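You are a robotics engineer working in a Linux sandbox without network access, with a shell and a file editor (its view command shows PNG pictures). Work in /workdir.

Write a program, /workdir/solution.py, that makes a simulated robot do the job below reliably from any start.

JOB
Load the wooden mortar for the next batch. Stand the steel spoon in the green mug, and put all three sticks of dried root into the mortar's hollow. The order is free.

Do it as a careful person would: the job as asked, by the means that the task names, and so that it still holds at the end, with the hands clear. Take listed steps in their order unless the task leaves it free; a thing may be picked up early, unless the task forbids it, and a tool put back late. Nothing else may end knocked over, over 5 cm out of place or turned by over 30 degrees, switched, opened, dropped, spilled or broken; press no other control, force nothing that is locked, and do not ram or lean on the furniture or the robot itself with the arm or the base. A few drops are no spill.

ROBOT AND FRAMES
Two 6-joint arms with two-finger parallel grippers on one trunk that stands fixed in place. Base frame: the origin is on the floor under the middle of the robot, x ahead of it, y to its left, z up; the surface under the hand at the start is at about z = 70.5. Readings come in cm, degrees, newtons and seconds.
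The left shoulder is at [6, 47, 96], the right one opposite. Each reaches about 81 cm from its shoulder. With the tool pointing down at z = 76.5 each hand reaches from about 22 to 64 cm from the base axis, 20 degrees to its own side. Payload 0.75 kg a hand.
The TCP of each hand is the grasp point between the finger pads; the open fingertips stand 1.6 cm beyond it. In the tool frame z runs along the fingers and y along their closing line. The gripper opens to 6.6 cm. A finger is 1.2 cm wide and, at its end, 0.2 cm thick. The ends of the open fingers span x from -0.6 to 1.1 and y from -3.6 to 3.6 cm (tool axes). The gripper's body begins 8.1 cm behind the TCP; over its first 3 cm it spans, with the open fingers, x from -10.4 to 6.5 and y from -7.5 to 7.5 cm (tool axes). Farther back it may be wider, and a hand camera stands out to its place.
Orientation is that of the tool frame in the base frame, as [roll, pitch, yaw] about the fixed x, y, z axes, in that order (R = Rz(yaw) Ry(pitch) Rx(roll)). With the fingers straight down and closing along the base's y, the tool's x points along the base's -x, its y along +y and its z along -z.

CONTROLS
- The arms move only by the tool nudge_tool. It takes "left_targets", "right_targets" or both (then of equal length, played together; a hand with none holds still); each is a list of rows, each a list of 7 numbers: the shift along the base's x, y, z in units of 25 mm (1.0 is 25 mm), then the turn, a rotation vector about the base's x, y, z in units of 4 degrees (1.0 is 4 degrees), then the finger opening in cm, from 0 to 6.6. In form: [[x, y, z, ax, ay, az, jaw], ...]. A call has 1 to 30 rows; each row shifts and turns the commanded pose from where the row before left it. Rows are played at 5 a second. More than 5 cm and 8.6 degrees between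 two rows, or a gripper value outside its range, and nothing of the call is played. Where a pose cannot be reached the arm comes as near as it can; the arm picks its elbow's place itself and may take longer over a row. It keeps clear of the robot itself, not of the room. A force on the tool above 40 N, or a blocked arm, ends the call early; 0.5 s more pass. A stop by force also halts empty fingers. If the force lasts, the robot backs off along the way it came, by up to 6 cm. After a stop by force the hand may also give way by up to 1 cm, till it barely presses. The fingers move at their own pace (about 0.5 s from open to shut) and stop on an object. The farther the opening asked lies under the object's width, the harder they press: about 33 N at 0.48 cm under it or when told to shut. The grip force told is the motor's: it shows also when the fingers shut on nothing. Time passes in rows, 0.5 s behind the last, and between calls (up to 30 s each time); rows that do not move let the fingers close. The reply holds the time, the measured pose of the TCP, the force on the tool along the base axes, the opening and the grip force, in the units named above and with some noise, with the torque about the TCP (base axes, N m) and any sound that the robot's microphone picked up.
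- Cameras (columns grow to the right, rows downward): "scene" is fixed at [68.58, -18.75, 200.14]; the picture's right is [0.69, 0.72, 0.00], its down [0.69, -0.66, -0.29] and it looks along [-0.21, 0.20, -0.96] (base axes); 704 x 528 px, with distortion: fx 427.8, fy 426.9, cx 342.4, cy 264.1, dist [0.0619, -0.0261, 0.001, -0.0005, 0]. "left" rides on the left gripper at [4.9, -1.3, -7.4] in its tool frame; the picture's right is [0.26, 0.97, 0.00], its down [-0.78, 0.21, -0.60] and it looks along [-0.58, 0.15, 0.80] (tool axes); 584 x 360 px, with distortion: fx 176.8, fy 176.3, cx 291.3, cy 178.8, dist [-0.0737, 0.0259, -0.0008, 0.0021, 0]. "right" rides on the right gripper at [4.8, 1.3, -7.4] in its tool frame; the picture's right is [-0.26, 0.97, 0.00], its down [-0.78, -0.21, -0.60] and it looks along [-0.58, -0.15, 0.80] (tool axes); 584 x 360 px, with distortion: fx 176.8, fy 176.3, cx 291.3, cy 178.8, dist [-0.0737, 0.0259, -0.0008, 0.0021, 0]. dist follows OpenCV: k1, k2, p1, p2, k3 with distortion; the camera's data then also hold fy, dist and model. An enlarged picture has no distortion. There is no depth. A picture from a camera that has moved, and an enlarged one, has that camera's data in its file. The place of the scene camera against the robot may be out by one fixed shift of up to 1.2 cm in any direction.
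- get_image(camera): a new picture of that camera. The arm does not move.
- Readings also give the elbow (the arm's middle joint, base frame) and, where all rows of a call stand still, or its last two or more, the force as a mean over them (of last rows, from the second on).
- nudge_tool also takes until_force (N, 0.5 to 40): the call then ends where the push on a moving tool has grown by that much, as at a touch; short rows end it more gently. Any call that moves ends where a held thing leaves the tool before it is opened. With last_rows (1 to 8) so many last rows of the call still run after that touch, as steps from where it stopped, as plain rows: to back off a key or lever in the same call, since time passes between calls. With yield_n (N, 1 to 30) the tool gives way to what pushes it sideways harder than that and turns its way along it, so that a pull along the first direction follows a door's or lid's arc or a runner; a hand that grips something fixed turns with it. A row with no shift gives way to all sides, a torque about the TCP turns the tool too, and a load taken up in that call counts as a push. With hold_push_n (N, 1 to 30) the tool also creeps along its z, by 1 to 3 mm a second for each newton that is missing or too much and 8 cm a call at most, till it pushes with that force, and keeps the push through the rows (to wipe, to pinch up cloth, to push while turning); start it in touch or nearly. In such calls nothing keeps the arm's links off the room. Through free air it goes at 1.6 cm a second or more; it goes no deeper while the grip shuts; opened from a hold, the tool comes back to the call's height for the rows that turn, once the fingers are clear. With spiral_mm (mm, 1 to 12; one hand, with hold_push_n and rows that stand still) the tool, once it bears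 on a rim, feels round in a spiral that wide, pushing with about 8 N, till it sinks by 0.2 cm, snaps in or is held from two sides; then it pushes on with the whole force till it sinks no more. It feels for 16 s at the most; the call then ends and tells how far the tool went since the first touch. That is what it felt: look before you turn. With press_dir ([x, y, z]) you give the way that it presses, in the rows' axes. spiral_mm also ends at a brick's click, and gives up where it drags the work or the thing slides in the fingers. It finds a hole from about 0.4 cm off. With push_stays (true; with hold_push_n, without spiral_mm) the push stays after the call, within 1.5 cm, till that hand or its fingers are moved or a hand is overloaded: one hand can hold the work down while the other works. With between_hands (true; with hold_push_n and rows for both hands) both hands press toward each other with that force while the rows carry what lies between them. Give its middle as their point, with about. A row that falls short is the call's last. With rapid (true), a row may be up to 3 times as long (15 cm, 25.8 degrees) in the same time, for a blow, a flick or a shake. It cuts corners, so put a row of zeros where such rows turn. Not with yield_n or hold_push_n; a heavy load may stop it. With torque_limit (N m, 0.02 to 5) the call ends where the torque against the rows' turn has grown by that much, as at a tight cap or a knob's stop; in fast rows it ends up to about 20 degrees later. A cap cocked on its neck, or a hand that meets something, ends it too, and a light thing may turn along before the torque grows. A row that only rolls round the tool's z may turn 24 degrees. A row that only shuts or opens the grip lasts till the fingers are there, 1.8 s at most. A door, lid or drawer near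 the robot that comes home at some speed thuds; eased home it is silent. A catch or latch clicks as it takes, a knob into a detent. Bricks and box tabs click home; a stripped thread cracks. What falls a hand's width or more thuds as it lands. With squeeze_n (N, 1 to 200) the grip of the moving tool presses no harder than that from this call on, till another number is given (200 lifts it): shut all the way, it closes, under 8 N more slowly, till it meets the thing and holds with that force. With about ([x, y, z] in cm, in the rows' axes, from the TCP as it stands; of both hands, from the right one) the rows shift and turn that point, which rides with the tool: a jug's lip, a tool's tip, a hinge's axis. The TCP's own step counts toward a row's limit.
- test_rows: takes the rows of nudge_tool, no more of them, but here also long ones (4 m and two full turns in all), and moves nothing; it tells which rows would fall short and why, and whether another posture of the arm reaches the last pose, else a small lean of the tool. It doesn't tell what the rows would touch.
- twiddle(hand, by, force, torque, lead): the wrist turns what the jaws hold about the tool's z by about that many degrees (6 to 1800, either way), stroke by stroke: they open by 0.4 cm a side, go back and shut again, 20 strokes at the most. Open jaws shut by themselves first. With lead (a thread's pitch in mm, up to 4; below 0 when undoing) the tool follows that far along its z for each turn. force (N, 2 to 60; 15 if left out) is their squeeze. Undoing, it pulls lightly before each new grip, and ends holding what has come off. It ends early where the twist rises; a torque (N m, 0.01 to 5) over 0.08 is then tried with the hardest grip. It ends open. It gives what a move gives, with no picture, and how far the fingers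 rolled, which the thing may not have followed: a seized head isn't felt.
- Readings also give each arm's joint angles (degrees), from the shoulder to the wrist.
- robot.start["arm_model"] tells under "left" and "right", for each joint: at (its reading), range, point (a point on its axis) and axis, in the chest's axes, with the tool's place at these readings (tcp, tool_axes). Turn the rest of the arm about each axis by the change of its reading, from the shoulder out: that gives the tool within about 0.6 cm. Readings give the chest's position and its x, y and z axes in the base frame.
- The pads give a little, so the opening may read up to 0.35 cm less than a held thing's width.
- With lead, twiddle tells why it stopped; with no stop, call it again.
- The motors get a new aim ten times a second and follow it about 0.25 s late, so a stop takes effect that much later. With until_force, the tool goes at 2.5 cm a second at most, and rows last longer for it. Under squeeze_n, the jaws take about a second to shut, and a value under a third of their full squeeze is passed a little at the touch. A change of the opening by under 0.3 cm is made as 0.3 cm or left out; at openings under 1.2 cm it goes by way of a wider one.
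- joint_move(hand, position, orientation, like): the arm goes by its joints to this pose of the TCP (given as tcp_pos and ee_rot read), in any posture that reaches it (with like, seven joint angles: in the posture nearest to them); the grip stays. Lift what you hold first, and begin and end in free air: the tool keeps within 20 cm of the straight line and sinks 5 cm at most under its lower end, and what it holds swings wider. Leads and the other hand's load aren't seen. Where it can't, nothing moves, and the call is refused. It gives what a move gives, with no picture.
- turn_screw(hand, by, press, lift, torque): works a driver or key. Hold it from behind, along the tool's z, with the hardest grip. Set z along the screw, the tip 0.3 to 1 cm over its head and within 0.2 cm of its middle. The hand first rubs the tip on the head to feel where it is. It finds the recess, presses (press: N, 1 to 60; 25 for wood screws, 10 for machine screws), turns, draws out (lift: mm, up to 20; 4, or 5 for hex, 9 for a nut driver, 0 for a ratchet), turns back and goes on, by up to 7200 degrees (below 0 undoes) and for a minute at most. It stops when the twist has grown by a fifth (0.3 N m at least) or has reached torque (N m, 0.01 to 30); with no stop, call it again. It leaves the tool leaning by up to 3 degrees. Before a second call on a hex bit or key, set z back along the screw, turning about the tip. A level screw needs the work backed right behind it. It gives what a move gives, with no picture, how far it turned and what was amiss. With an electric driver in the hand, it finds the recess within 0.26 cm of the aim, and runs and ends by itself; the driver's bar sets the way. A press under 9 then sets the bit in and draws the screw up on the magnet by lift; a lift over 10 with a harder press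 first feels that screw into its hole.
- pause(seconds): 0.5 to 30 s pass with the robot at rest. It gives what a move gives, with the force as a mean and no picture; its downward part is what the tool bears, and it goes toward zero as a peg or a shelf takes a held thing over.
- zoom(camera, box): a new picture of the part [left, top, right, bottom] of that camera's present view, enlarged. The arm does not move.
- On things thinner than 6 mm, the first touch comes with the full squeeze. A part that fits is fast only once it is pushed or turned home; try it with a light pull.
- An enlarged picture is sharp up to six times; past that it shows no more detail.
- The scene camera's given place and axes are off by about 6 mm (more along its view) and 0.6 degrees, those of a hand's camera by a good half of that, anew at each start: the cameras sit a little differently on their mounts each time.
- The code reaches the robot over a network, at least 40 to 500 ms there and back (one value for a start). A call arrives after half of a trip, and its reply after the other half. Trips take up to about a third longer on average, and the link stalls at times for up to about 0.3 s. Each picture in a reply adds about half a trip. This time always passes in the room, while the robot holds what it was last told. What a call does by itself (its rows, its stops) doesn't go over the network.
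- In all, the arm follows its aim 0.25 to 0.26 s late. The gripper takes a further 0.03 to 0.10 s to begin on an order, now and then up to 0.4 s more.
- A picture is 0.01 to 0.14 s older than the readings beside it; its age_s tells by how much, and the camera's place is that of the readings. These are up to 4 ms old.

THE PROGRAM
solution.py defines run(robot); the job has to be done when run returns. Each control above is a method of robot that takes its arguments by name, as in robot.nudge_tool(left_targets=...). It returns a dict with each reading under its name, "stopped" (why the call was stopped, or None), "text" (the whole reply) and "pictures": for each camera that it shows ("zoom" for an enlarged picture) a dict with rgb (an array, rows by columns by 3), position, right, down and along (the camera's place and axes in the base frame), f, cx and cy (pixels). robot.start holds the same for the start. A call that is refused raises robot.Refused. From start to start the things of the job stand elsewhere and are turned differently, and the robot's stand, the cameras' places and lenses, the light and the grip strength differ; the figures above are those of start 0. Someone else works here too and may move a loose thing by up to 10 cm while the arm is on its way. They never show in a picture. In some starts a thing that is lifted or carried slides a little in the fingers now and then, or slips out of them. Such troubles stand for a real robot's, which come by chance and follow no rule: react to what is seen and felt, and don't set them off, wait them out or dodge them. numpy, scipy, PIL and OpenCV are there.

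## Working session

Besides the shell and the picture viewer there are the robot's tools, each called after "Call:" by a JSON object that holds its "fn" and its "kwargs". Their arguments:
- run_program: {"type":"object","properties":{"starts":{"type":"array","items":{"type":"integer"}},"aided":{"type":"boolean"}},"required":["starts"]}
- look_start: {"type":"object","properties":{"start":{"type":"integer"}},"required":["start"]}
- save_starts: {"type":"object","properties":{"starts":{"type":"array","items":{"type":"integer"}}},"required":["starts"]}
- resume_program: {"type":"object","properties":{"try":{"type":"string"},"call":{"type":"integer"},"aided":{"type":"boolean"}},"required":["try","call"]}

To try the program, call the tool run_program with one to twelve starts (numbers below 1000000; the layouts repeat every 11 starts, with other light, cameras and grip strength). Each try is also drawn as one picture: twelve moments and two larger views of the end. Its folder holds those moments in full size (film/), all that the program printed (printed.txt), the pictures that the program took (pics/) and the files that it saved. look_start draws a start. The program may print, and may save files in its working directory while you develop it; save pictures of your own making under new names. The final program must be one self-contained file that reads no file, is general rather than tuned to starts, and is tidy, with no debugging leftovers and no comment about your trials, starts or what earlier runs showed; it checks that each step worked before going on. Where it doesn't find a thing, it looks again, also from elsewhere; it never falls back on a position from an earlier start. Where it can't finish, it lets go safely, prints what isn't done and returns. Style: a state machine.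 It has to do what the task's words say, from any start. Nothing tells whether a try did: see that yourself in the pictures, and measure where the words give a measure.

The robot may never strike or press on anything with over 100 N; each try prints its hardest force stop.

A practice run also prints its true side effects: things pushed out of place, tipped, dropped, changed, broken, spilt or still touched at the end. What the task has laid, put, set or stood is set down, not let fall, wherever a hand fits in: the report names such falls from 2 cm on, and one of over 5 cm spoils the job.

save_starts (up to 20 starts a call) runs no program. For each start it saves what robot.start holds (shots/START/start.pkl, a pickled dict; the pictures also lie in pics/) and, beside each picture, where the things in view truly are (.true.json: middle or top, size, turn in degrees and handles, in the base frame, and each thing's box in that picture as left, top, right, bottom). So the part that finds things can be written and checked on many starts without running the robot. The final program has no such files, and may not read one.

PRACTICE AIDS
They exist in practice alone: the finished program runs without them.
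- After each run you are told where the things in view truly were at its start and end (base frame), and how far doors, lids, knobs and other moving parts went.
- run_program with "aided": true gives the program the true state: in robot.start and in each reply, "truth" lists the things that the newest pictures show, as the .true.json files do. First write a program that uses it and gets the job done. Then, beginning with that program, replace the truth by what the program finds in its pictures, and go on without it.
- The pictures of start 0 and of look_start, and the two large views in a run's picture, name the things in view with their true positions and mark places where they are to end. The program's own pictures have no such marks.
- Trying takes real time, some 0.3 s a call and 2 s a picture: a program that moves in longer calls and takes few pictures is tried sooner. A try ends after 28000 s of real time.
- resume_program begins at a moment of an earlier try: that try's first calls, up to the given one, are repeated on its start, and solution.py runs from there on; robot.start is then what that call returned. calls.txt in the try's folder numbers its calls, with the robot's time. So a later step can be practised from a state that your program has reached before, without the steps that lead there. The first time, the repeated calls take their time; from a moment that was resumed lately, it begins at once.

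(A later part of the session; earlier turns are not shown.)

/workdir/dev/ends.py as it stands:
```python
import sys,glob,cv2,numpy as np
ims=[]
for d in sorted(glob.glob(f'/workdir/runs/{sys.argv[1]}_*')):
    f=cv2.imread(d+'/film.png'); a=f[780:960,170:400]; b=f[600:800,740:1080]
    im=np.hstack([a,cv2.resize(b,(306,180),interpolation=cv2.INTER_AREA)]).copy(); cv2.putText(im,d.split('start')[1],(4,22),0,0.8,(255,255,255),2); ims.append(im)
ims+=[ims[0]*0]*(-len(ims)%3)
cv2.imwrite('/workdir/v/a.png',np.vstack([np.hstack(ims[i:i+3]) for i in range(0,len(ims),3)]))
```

Call:
{"fn": "run_program", "kwargs": {"starts": [2001,2002,2003,2004,2005,2006,2007,2008,2009,2010,2011,2012]}}

```text
start 2001: the program ran to its end; ended at 222 s after 142 calls; force stops 0; side effects: none; picture: runs/035_start2001/film.png
truly, at the start (base frame, cm): steel spoon middle [44.2, -14.2, 83.8], turned -88.0 degrees; mug middle [34.3, -44.0, 75.2], turned -65.0 degrees; phone stand middle [88.2, 56.9, 89.5], turned -143.0 degrees; stick of dried root middle [30.0, 23.2, 71.6], turned 63.0 degrees; wooden mortar middle [34.5, -5.1, 76.7], turned -88.0 degrees; stick of dried root middle [44.1, 25.0, 71.7], turned -75.0 degrees; stick of dried root middle [38.6, 33.3, 71.6], turned 1.0 degrees
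truly, at the end (base frame, cm): steel spoon middle [33.6, -45.1, 78.8], turned 90.0 degrees; mug middle [34.3, -44.0, 75.2], turned -65.0 degrees; phone stand middle [88.2, 56.9, 89.5], turned -143.0 degrees; stick of dried root middle [31.3, -5.2, 77.3], turned 111.0 degrees; wooden mortar middle [34.5, -5.1, 76.7], turned -88.0 degrees; stick of dried root middle [34.7, -5.5, 77.7], turned -64.0 degrees; stick of dried root middle [35.2, -4.1, 76.0], turned -37.0 degrees; blue pail middle [63.3, 45.3, 80.4], turned -90.0 degrees; white dosing cup middle [68.2, 41.4, 74.1], turned -90.0 degrees
truly, parts that move: bristles of the flat brush turns from -45 (shut) to 45 (open) degrees: 1.3 at the start, 1.3 to 1.3 on the way, 1.3 at the end
lower: something is in the way of the left hand
Done.

start 2002: the program ran to its end; ended at 366 s after 200 calls; force stops 0; side effects: none; picture: runs/035_start2002/film.png
truly, at the start (base frame, cm): steel spoon middle [42.7, -24.2, 83.8], turned -102.0 degrees; mug middle [40.3, -49.7, 75.2], turned -86.0 degrees; phone stand middle [77.0, 61.4, 89.5], turned 22.0 degrees; stick of dried root middle [28.7, 18.5, 71.6], turned -77.0 degrees; wooden mortar middle [35.5, -13.0, 76.7], turned -102.0 degrees; stick of dried root middle [42.0, 19.0, 71.7], turned -90.0 degrees; stick of dried root middle [38.3, 44.4, 71.6], turned -150.0 degrees
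truly, at the end (base frame, cm): steel spoon middle [40.2, -50.6, 78.7], turned 92.0 degrees; mug middle [40.3, -49.7, 75.2], turned -86.0 degrees; phone stand middle [77.0, 61.4, 89.5], turned 22.0 degrees; stick of dried root middle [33.2, -12.0, 76.6], turned 45.0 degrees; wooden mortar middle [35.5, -13.0, 76.7], turned -102.0 degrees; stick of dried root middle [38.2, -15.7, 76.8], turned -135.0 degrees; stick of dried root middle [35.8, -13.9, 76.1], turned 45.0 degrees; blue pail middle [63.3, 40.3, 80.4], turned -90.0 degrees; white dosing cup middle [68.2, 36.4, 74.1], turned -90.0 degrees
truly, parts that move: bristles of the flat brush turns from -45 (shut) to 45 (open) degrees: 1.3 at the start, 1.3 to 1.3 on the way, 1.3 at the end; upper pole of the phone stand slides from 0 (shut) to 200 (open) mm: -0 at the start, -0 to -0 on the way, -0 at the end
Done.

start 2003: the program ran to its end; ended at 291 s after 162 calls; force stops 0; side effects: none; picture: runs/035_start2003/film.png
truly, at the start (base frame, cm): steel spoon middle [43.3, -22.1, 83.8], turned -133.0 degrees; mug middle [38.7, -42.8, 75.2], turned -103.0 degrees; phone stand middle [83.9, 78.5, 89.5], turned -5.0 degrees; stick of dried root middle [37.6, 25.9, 71.6], turned 129.0 degrees; wooden mortar middle [42.9, -8.7, 76.7], turned -133.0 degrees; stick of dried root middle [47.3, 28.2, 71.7], turned 61.0 degrees; stick of dried root middle [39.3, 36.9, 71.6], turned -179.0 degrees
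truly, at the end (base frame, cm): steel spoon middle [38.7, -43.7, 78.8], turned 77.0 degrees; mug middle [38.7, -42.8, 75.2], turned -103.0 degrees; phone stand middle [83.9, 78.5, 89.5], turned -5.0 degrees; stick of dried root middle [43.0, -5.6, 78.2], turned -26.0 degrees; wooden mortar middle [42.9, -8.7, 76.7], turned -133.0 degrees; stick of dried root middle [42.1, -8.1, 77.8], turned 148.0 degrees; stick of dried root middle [43.2, -9.1, 75.9], turned -133.0 degrees; blue pail middle [68.3, 45.3, 80.4], turned -90.0 degrees; white dosing cup middle [73.2, 41.4, 74.1], turned -90.0 degrees
truly, parts that move: bristles of the flat brush turns from -45 (shut) to 45 (open) degrees: 1.3 at the start, 1.3 to 1.3 on the way, 1.3 at the end
Done.

start 2004: the program ran to its end; ended at 266 s after 165 calls; force stops 0; side effects: none; picture: runs/035_start2004/film.png
truly, at the start (base frame, cm): steel spoon middle [33.5, -1.2, 83.8], turned 179.0 degrees; mug middle [41.6, -32.3, 75.2], turned 52.0 degrees; phone stand middle [78.2, 72.7, 89.5], turned -19.0 degrees; stick of dried root middle [32.5, 36.8, 71.6], turned 175.0 degrees; wooden mortar middle [43.1, 8.1, 76.7], turned 179.0 degrees; stick of dried root middle [35.8, 25.4, 71.7], turned -168.0 degrees; stick of dried root middle [44.0, 47.2, 71.6], turned 86.0 degrees; blue pail middle [63.3, 45.3, 80.4], turned -90.0 degrees
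truly, at the end (base frame, cm): steel spoon middle [39.9, -31.1, 78.8], turned -69.0 degrees; mug middle [41.6, -32.3, 75.2], turned 52.0 degrees; phone stand middle [78.2, 72.7, 89.5], turned -19.0 degrees; stick of dried root middle [45.5, 9.8, 77.2], turned 130.0 degrees; wooden mortar middle [43.1, 8.1, 76.7], turned 179.0 degrees; stick of dried root middle [42.9, 4.5, 77.3], turned 169.0 degrees; stick of dried root middle [43.4, 8.6, 75.9], turned -44.0 degrees; blue pail middle [63.3, 45.3, 80.4], turned -90.0 degrees; white dosing cup middle [68.2, 41.4, 74.1], turned -90.0 degrees
truly, parts that move: bristles of the flat brush turns from -45 (shut) to 45 (open) degrees: 1.3 at the start, 1.3 to 1.3 on the way, 1.3 at the end; upper pole of the phone stand slides from 0 (shut) to 200 (open) mm: -0 at the start, -0 to -0 on the way, -0 at the end
carry: stopped in row 6 (left hand): the held thing left the tool; the commanded pose is now the measured one
Done.

start 2005: the program ran to its end; ended at 273 s after 142 calls; force stops 0; side effects: none; picture: runs/035_start2005/film.png
truly, at the start (base frame, cm): steel spoon middle [51.1, 5.6, 83.8], turned 16.0 degrees; mug middle [41.3, -31.9, 75.2], turned -87.0 degrees; phone stand middle [94.8, 66.8, 89.5], turned 39.0 degrees; stick of dried root middle [44.1, 26.3, 71.6], turned -70.0 degrees; wooden mortar middle [44.4, -6.0, 76.7], turned 16.0 degrees; stick of dried root middle [50.8, 19.5, 71.7], turned 85.0 degrees; stick of dried root middle [44.7, 40.5, 71.6], turned -96.0 degrees
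truly, at the end (base frame, cm): steel spoon middle [43.8, -30.7, 78.8], turned 173.0 degrees; mug middle [41.3, -31.9, 75.2], turned -87.0 degrees; phone stand middle [94.8, 66.8, 89.5], turned 39.0 degrees; stick of dried root middle [46.9, -4.3, 76.9], turned -46.0 degrees; wooden mortar middle [44.4, -6.0, 76.7], turned 16.0 degrees; stick of dried root middle [41.0, -6.6, 77.1], turned 132.0 degrees; stick of dried root middle [43.5, -5.0, 76.2], turned -45.0 degrees; blue pail middle [73.3, 40.3, 80.4], turned -90.0 degrees
truly, parts that move: bristles of the flat brush turns from -45 (shut) to 45 (open) degrees: 1.3 at the start, 1.3 to 1.3 on the way, 1.3 at the end
Done.

start 2006: the program ran to its end; ended at 233 s after 131 calls; force stops 0; side effects: none; picture: runs/035_start2006/film.png
truly, at the start (base frame, cm): steel spoon middle [51.3, -16.4, 83.8], turned -80.0 degrees; mug middle [46.6, -43.5, 75.2], turned 62.0 degrees; phone stand middle [81.0, 73.0, 89.5], turned -10.0 degrees; stick of dried root middle [38.8, 26.5, 71.6], turned 29.0 degrees; wooden mortar middle [40.4, -8.6, 76.7], turned -80.0 degrees; stick of dried root middle [47.1, 24.0, 71.7], turned -90.0 degrees; stick of dried root middle [43.3, 42.1, 71.6], turned 104.0 degrees
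truly, at the end (base frame, cm): steel spoon middle [46.0, -42.4, 78.8], turned -88.0 degrees; mug middle [46.6, -43.5, 75.2], turned 62.0 degrees; phone stand middle [81.0, 73.0, 89.5], turned -10.0 degrees; stick of dried root middle [42.5, -7.0, 76.7], turned -56.0 degrees; wooden mortar middle [40.4, -8.6, 76.7], turned -80.0 degrees; stick of dried root middle [39.2, -7.0, 78.3], turned -59.0 degrees; stick of dried root middle [40.0, -8.7, 76.0], turned 125.0 degrees; blue pail middle [68.3, 45.3, 80.4], turned -90.0 degrees; white dosing cup middle [73.2, 41.4, 74.1], turned -90.0 degrees
truly, parts that move: bristles of the flat brush turns from -45 (shut) to 45 (open) degrees: 1.3 at the start, 1.3 to 1.3 on the way, 1.3 at the end
Done.

start 2007: the program ran to its end; ended at 359 s after 191 calls; force stops 0; side effects: none; picture: runs/035_start2007/film.png
truly, at the start (base frame, cm): steel spoon middle [49.8, -13.5, 83.8], turned -8.0 degrees; mug middle [44.9, -51.3, 75.2], turned -141.0 degrees; phone stand middle [83.3, 66.4, 89.5], turned -21.0 degrees; stick of dried root middle [39.1, 14.6, 71.6], turned -53.0 degrees; wooden mortar middle [39.0, -21.4, 76.7], turned -9.0 degrees; stick of dried root middle [50.2, 14.1, 71.7], turned 89.0 degrees; stick of dried root middle [46.5, 27.3, 71.6], turned 70.0 degrees
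truly, at the end (base frame, cm): steel spoon middle [46.2, -52.9, 78.8], turned 93.0 degrees; mug middle [44.9, -51.3, 75.2], turned -141.0 degrees; phone stand middle [83.3, 66.4, 89.5], turned -21.0 degrees; stick of dried root middle [39.7, -23.7, 76.7], turned 36.0 degrees; wooden mortar middle [39.0, -21.4, 76.7], turned -9.0 degrees; stick of dried root middle [36.5, -18.6, 76.7], turned 32.0 degrees; stick of dried root middle [38.7, -20.8, 76.0], turned -144.0 degrees; blue pail middle [68.3, 35.3, 80.4], turned -90.0 degrees; white dosing cup middle [73.2, 31.4, 74.1], turned -90.0 degrees
truly, parts that move: bristles of the flat brush turns from -45 (shut) to 45 (open) degrees: 1.3 at the start, 1.3 to 1.3 on the way, 1.3 at the end
Done.

start 2008: the program ran to its end; ended at 347 s after 188 calls; force stops 0; side effects: none; picture: runs/035_start2008/film.png
truly, at the start (base frame, cm): steel spoon middle [53.7, -18.8, 83.8], turned -85.0 degrees; mug middle [45.0, -37.6, 75.2], turned 7.0 degrees; phone stand middle [95.2, 63.9, 89.5], turned 139.0 degrees; stick of dried root middle [36.6, 14.0, 71.6], turned -10.0 degrees; wooden mortar middle [43.6, -10.1, 76.7], turned -85.0 degrees; stick of dried root middle [47.0, 14.0, 71.7], turned -90.0 degrees; stick of dried root middle [35.7, 33.7, 71.6], turned 78.0 degrees
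truly, at the end (base frame, cm): steel spoon middle [42.7, -35.2, 78.8], turned -76.0 degrees; mug middle [45.0, -37.6, 75.2], turned 7.0 degrees; phone stand middle [95.2, 63.9, 89.5], turned 139.0 degrees; stick of dried root middle [40.4, -8.6, 77.0], turned -131.0 degrees; wooden mortar middle [43.6, -10.1, 76.7], turned -85.0 degrees; stick of dried root middle [45.4, -12.0, 76.6], turned -128.0 degrees; stick of dried root middle [43.1, -9.7, 75.9], turned 49.0 degrees; blue pail middle [68.3, 35.3, 80.4], turned -90.0 degrees; white dosing cup middle [73.2, 31.4, 74.1], turned -90.0 degrees
truly, parts that move: bristles of the flat brush turns from -45 (shut) to 45 (open) degrees: 1.3 at the start, 1.3 to 1.3 on the way, 1.3 at the end
Done.

start 2009: the program ran to its end; ended at 252 s after 152 calls; force stops 0; side effects: none; picture: runs/035_start2009/film.png
truly, at the start (base frame, cm): steel spoon middle [38.9, -20.9, 83.8], turned -159.0 degrees; mug middle [46.2, -43.8, 75.2], turned -22.0 degrees; phone stand middle [88.8, 55.1, 89.5], turned -83.0 degrees; stick of dried root middle [35.0, 21.5, 71.6], turned 136.0 degrees; wooden mortar middle [44.5, -8.8, 76.7], turned -159.0 degrees; stick of dried root middle [47.9, 21.4, 71.7], turned 122.0 degrees; stick of dried root middle [40.2, 37.7, 71.6], turned 102.0 degrees
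truly, at the end (base frame, cm): steel spoon middle [44.4, -45.8, 78.8], turned 92.0 degrees; mug middle [46.2, -43.8, 75.2], turned -22.0 degrees; phone stand middle [88.8, 55.1, 89.5], turned -83.0 degrees; stick of dried root middle [44.8, -7.2, 77.9], turned -50.0 degrees; wooden mortar middle [44.5, -8.8, 76.7], turned -159.0 degrees; stick of dried root middle [41.6, -9.8, 78.0], turned 130.0 degrees; stick of dried root middle [44.4, -9.1, 75.9], turned 51.0 degrees; blue pail middle [68.3, 40.3, 80.4], turned -90.0 degrees; white dosing cup middle [73.2, 36.4, 74.1], turned -90.0 degrees
truly, parts that move: bristles of the flat brush turns from -45 (shut) to 45 (open) degrees: 1.3 at the start, 1.3 to 1.3 on the way, 1.3 at the end
Done.

start 2010: the program ran to its end; ended at 348 s after 189 calls; force stops 0; side effects: none; picture: runs/035_start2010/film.png
truly, at the start (base frame, cm): steel spoon middle [51.1, -3.5, 83.8], turned -5.0 degrees; mug middle [45.0, -38.4, 75.2], turned 84.0 degrees; phone stand middle [81.8, 81.5, 89.5], turned -80.0 degrees; stick of dried root middle [37.1, 19.2, 71.6], turned 69.0 degrees; wooden mortar middle [40.9, -12.1, 76.7], turned -5.0 degrees; stick of dried root middle [46.5, 25.8, 71.7], turned -140.0 degrees; stick of dried root middle [43.0, 40.9, 71.6], turned -105.0 degrees
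truly, at the end (base frame, cm): steel spoon middle [43.9, -37.1, 79.2], turned -77.0 degrees; mug middle [45.0, -38.4, 75.2], turned 84.0 degrees; phone stand middle [81.8, 81.5, 89.5], turned -80.0 degrees; stick of dried root middle [41.9, -14.9, 76.9], turned 39.0 degrees; wooden mortar middle [40.9, -12.1, 76.7], turned -5.0 degrees; stick of dried root middle [38.6, -9.7, 76.6], turned 46.0 degrees; stick of dried root middle [40.7, -12.1, 76.0], turned 43.0 degrees; blue pail middle [68.3, 45.3, 80.4], turned -90.0 degrees; white dosing cup middle [73.2, 41.4, 74.1], turned -90.0 degrees
truly, parts that move: bristles of the flat brush turns from -45 (shut) to 45 (open) degrees: 1.3 at the start, 1.3 to 1.3 on the way, 1.3 at the end
Done.

start 2011: the program ran to its end; ended at 391 s after 175 calls; force stops 0; side effects: none; picture: runs/035_start2011/film.png
truly, at the start (base frame, cm): steel spoon middle [34.6, -19.0, 83.8], turned -173.0 degrees; mug middle [37.6, -43.2, 75.2], turned -93.0 degrees; phone stand middle [76.9, 64.0, 89.5], turned 70.0 degrees; stick of dried root middle [39.1, 27.8, 71.6], turned 36.0 degrees; wooden mortar middle [43.0, -8.6, 76.7], turned -173.0 degrees; stick of dried root middle [47.0, 19.0, 71.7], turned -90.0 degrees; stick of dried root middle [48.9, 34.9, 71.6], turned -86.0 degrees
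truly, at the end (base frame, cm): steel spoon middle [38.3, -44.6, 79.2], turned 99.0 degrees; mug middle [37.6, -43.2, 75.2], turned -93.0 degrees; phone stand middle [76.9, 64.0, 89.5], turned 70.0 degrees; stick of dried root middle [42.9, -7.4, 77.8], turned 115.0 degrees; wooden mortar middle [43.0, -8.6, 76.7], turned -173.0 degrees; stick of dried root middle [39.8, -10.2, 77.5], turned -82.0 degrees; stick of dried root middle [43.5, -8.6, 75.9], turned -123.0 degrees; blue pail middle [68.3, 40.3, 80.4], turned -90.0 degrees; white dosing cup middle [73.2, 36.4, 74.1], turned -90.0 degrees
truly, parts that move: bristles of the flat brush turns from -45 (shut) to 45 (open) degrees: 1.3 at the start, 1.3 to 1.3 on the way, 1.3 at the end; upper pole of the phone stand slides from 0 (shut) to 200 (open) mm: -0 at the start, -0 to -0 on the way, -0 at the end
Done.

start 2012: the program ran to its end; ended at 212 s after 130 calls; force stops 0; side effects: none; picture: runs/035_start2012/film.png
truly, at the start (base frame, cm): steel spoon middle [44.2, -14.2, 83.8], turned -88.0 degrees; mug middle [34.3, -44.0, 75.2], turned -65.0 degrees; phone stand middle [88.2, 56.9, 89.5], turned -143.0 degrees; stick of dried root middle [30.0, 23.2, 71.6], turned 63.0 degrees; wooden mortar middle [34.5, -5.1, 76.7], turned -88.0 degrees; stick of dried root middle [44.1, 25.0, 71.7], turned -75.0 degrees; stick of dried root middle [38.6, 33.3, 71.6], turned 1.0 degrees
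truly, at the end (base frame, cm): steel spoon middle [33.6, -45.1, 78.8], turned 89.0 degrees; mug middle [34.3, -44.0, 75.2], turned -65.0 degrees; phone stand middle [88.2, 56.9, 89.5], turned -143.0 degrees; stick of dried root middle [32.2, -5.6, 77.4], turned -75.0 degrees; wooden mortar middle [34.5, -5.1, 76.7], turned -88.0 degrees; stick of dried root middle [36.1, -5.7, 78.0], turned -70.0 degrees; stick of dried root middle [35.5, -4.0, 76.0], turned -38.0 degrees; blue pail middle [63.3, 45.3, 80.4], turned -90.0 degrees; white dosing cup middle [68.2, 41.4, 74.1], turned -90.0 degrees
truly, parts that move: bristles of the flat brush turns from -45 (shut) to 45 (open) degrees: 1.3 at the start, 1.3 to 1.3 on the way, 1.3 at the end
Done.
```

```bash
cd /workdir; python3 dev/ends.py 035; cmp solution.py dev/solution_v13.py && echo same; grep -c dbg solution.py; grep -n -i -E "left the tool|stopped" runs/035_start2004/printed.txt runs/033_start116/printed.txt | head
```

```text
same
0
runs/035_start2004/printed.txt:1:carry: stopped in row 6 (left hand): the held thing left the tool; the commanded pose is now the measured one
runs/033_start116/printed.txt:1:carry: stopped in row 8 (left hand): the held thing left the tool; the commanded pose is now the measured one
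```

View /workdir/v/a.png

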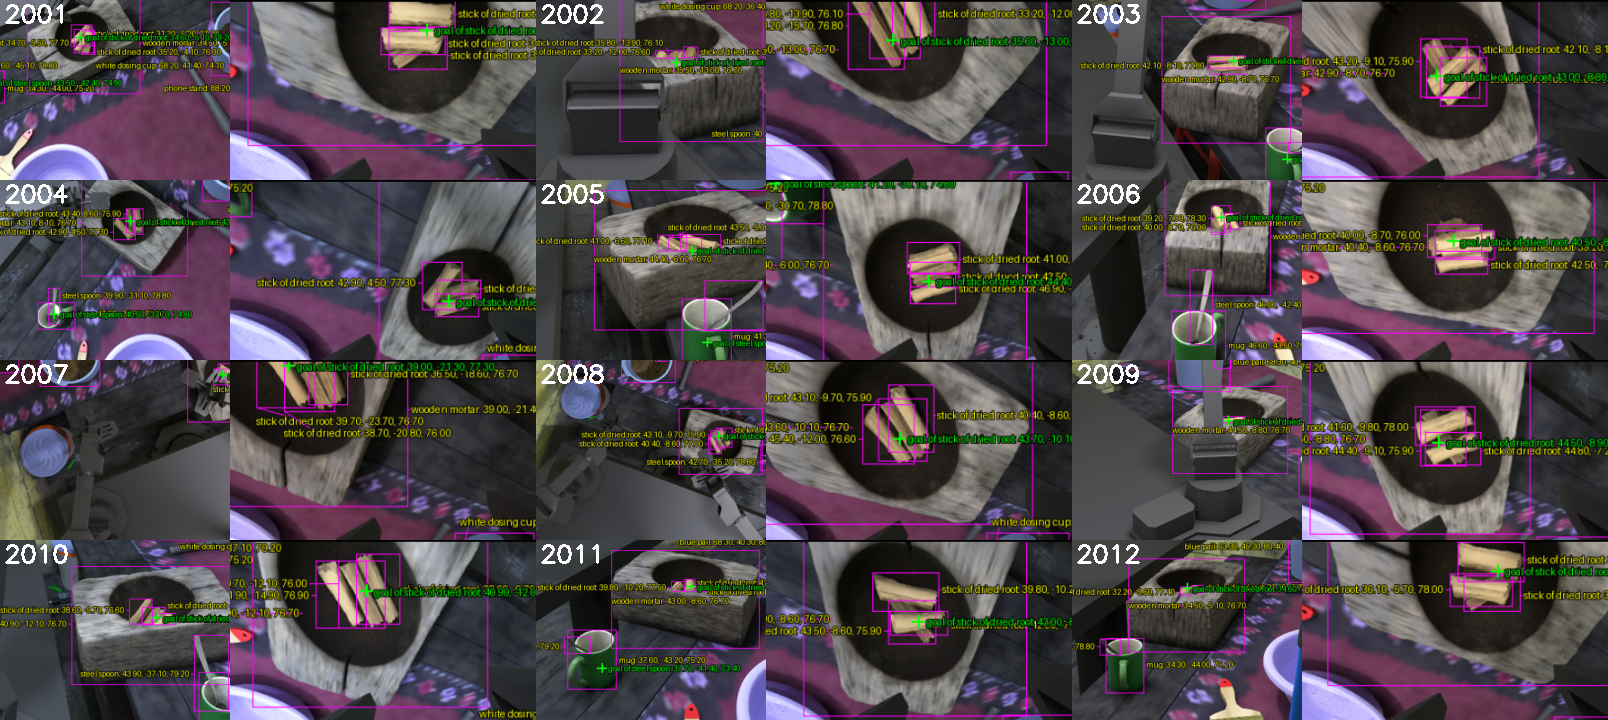

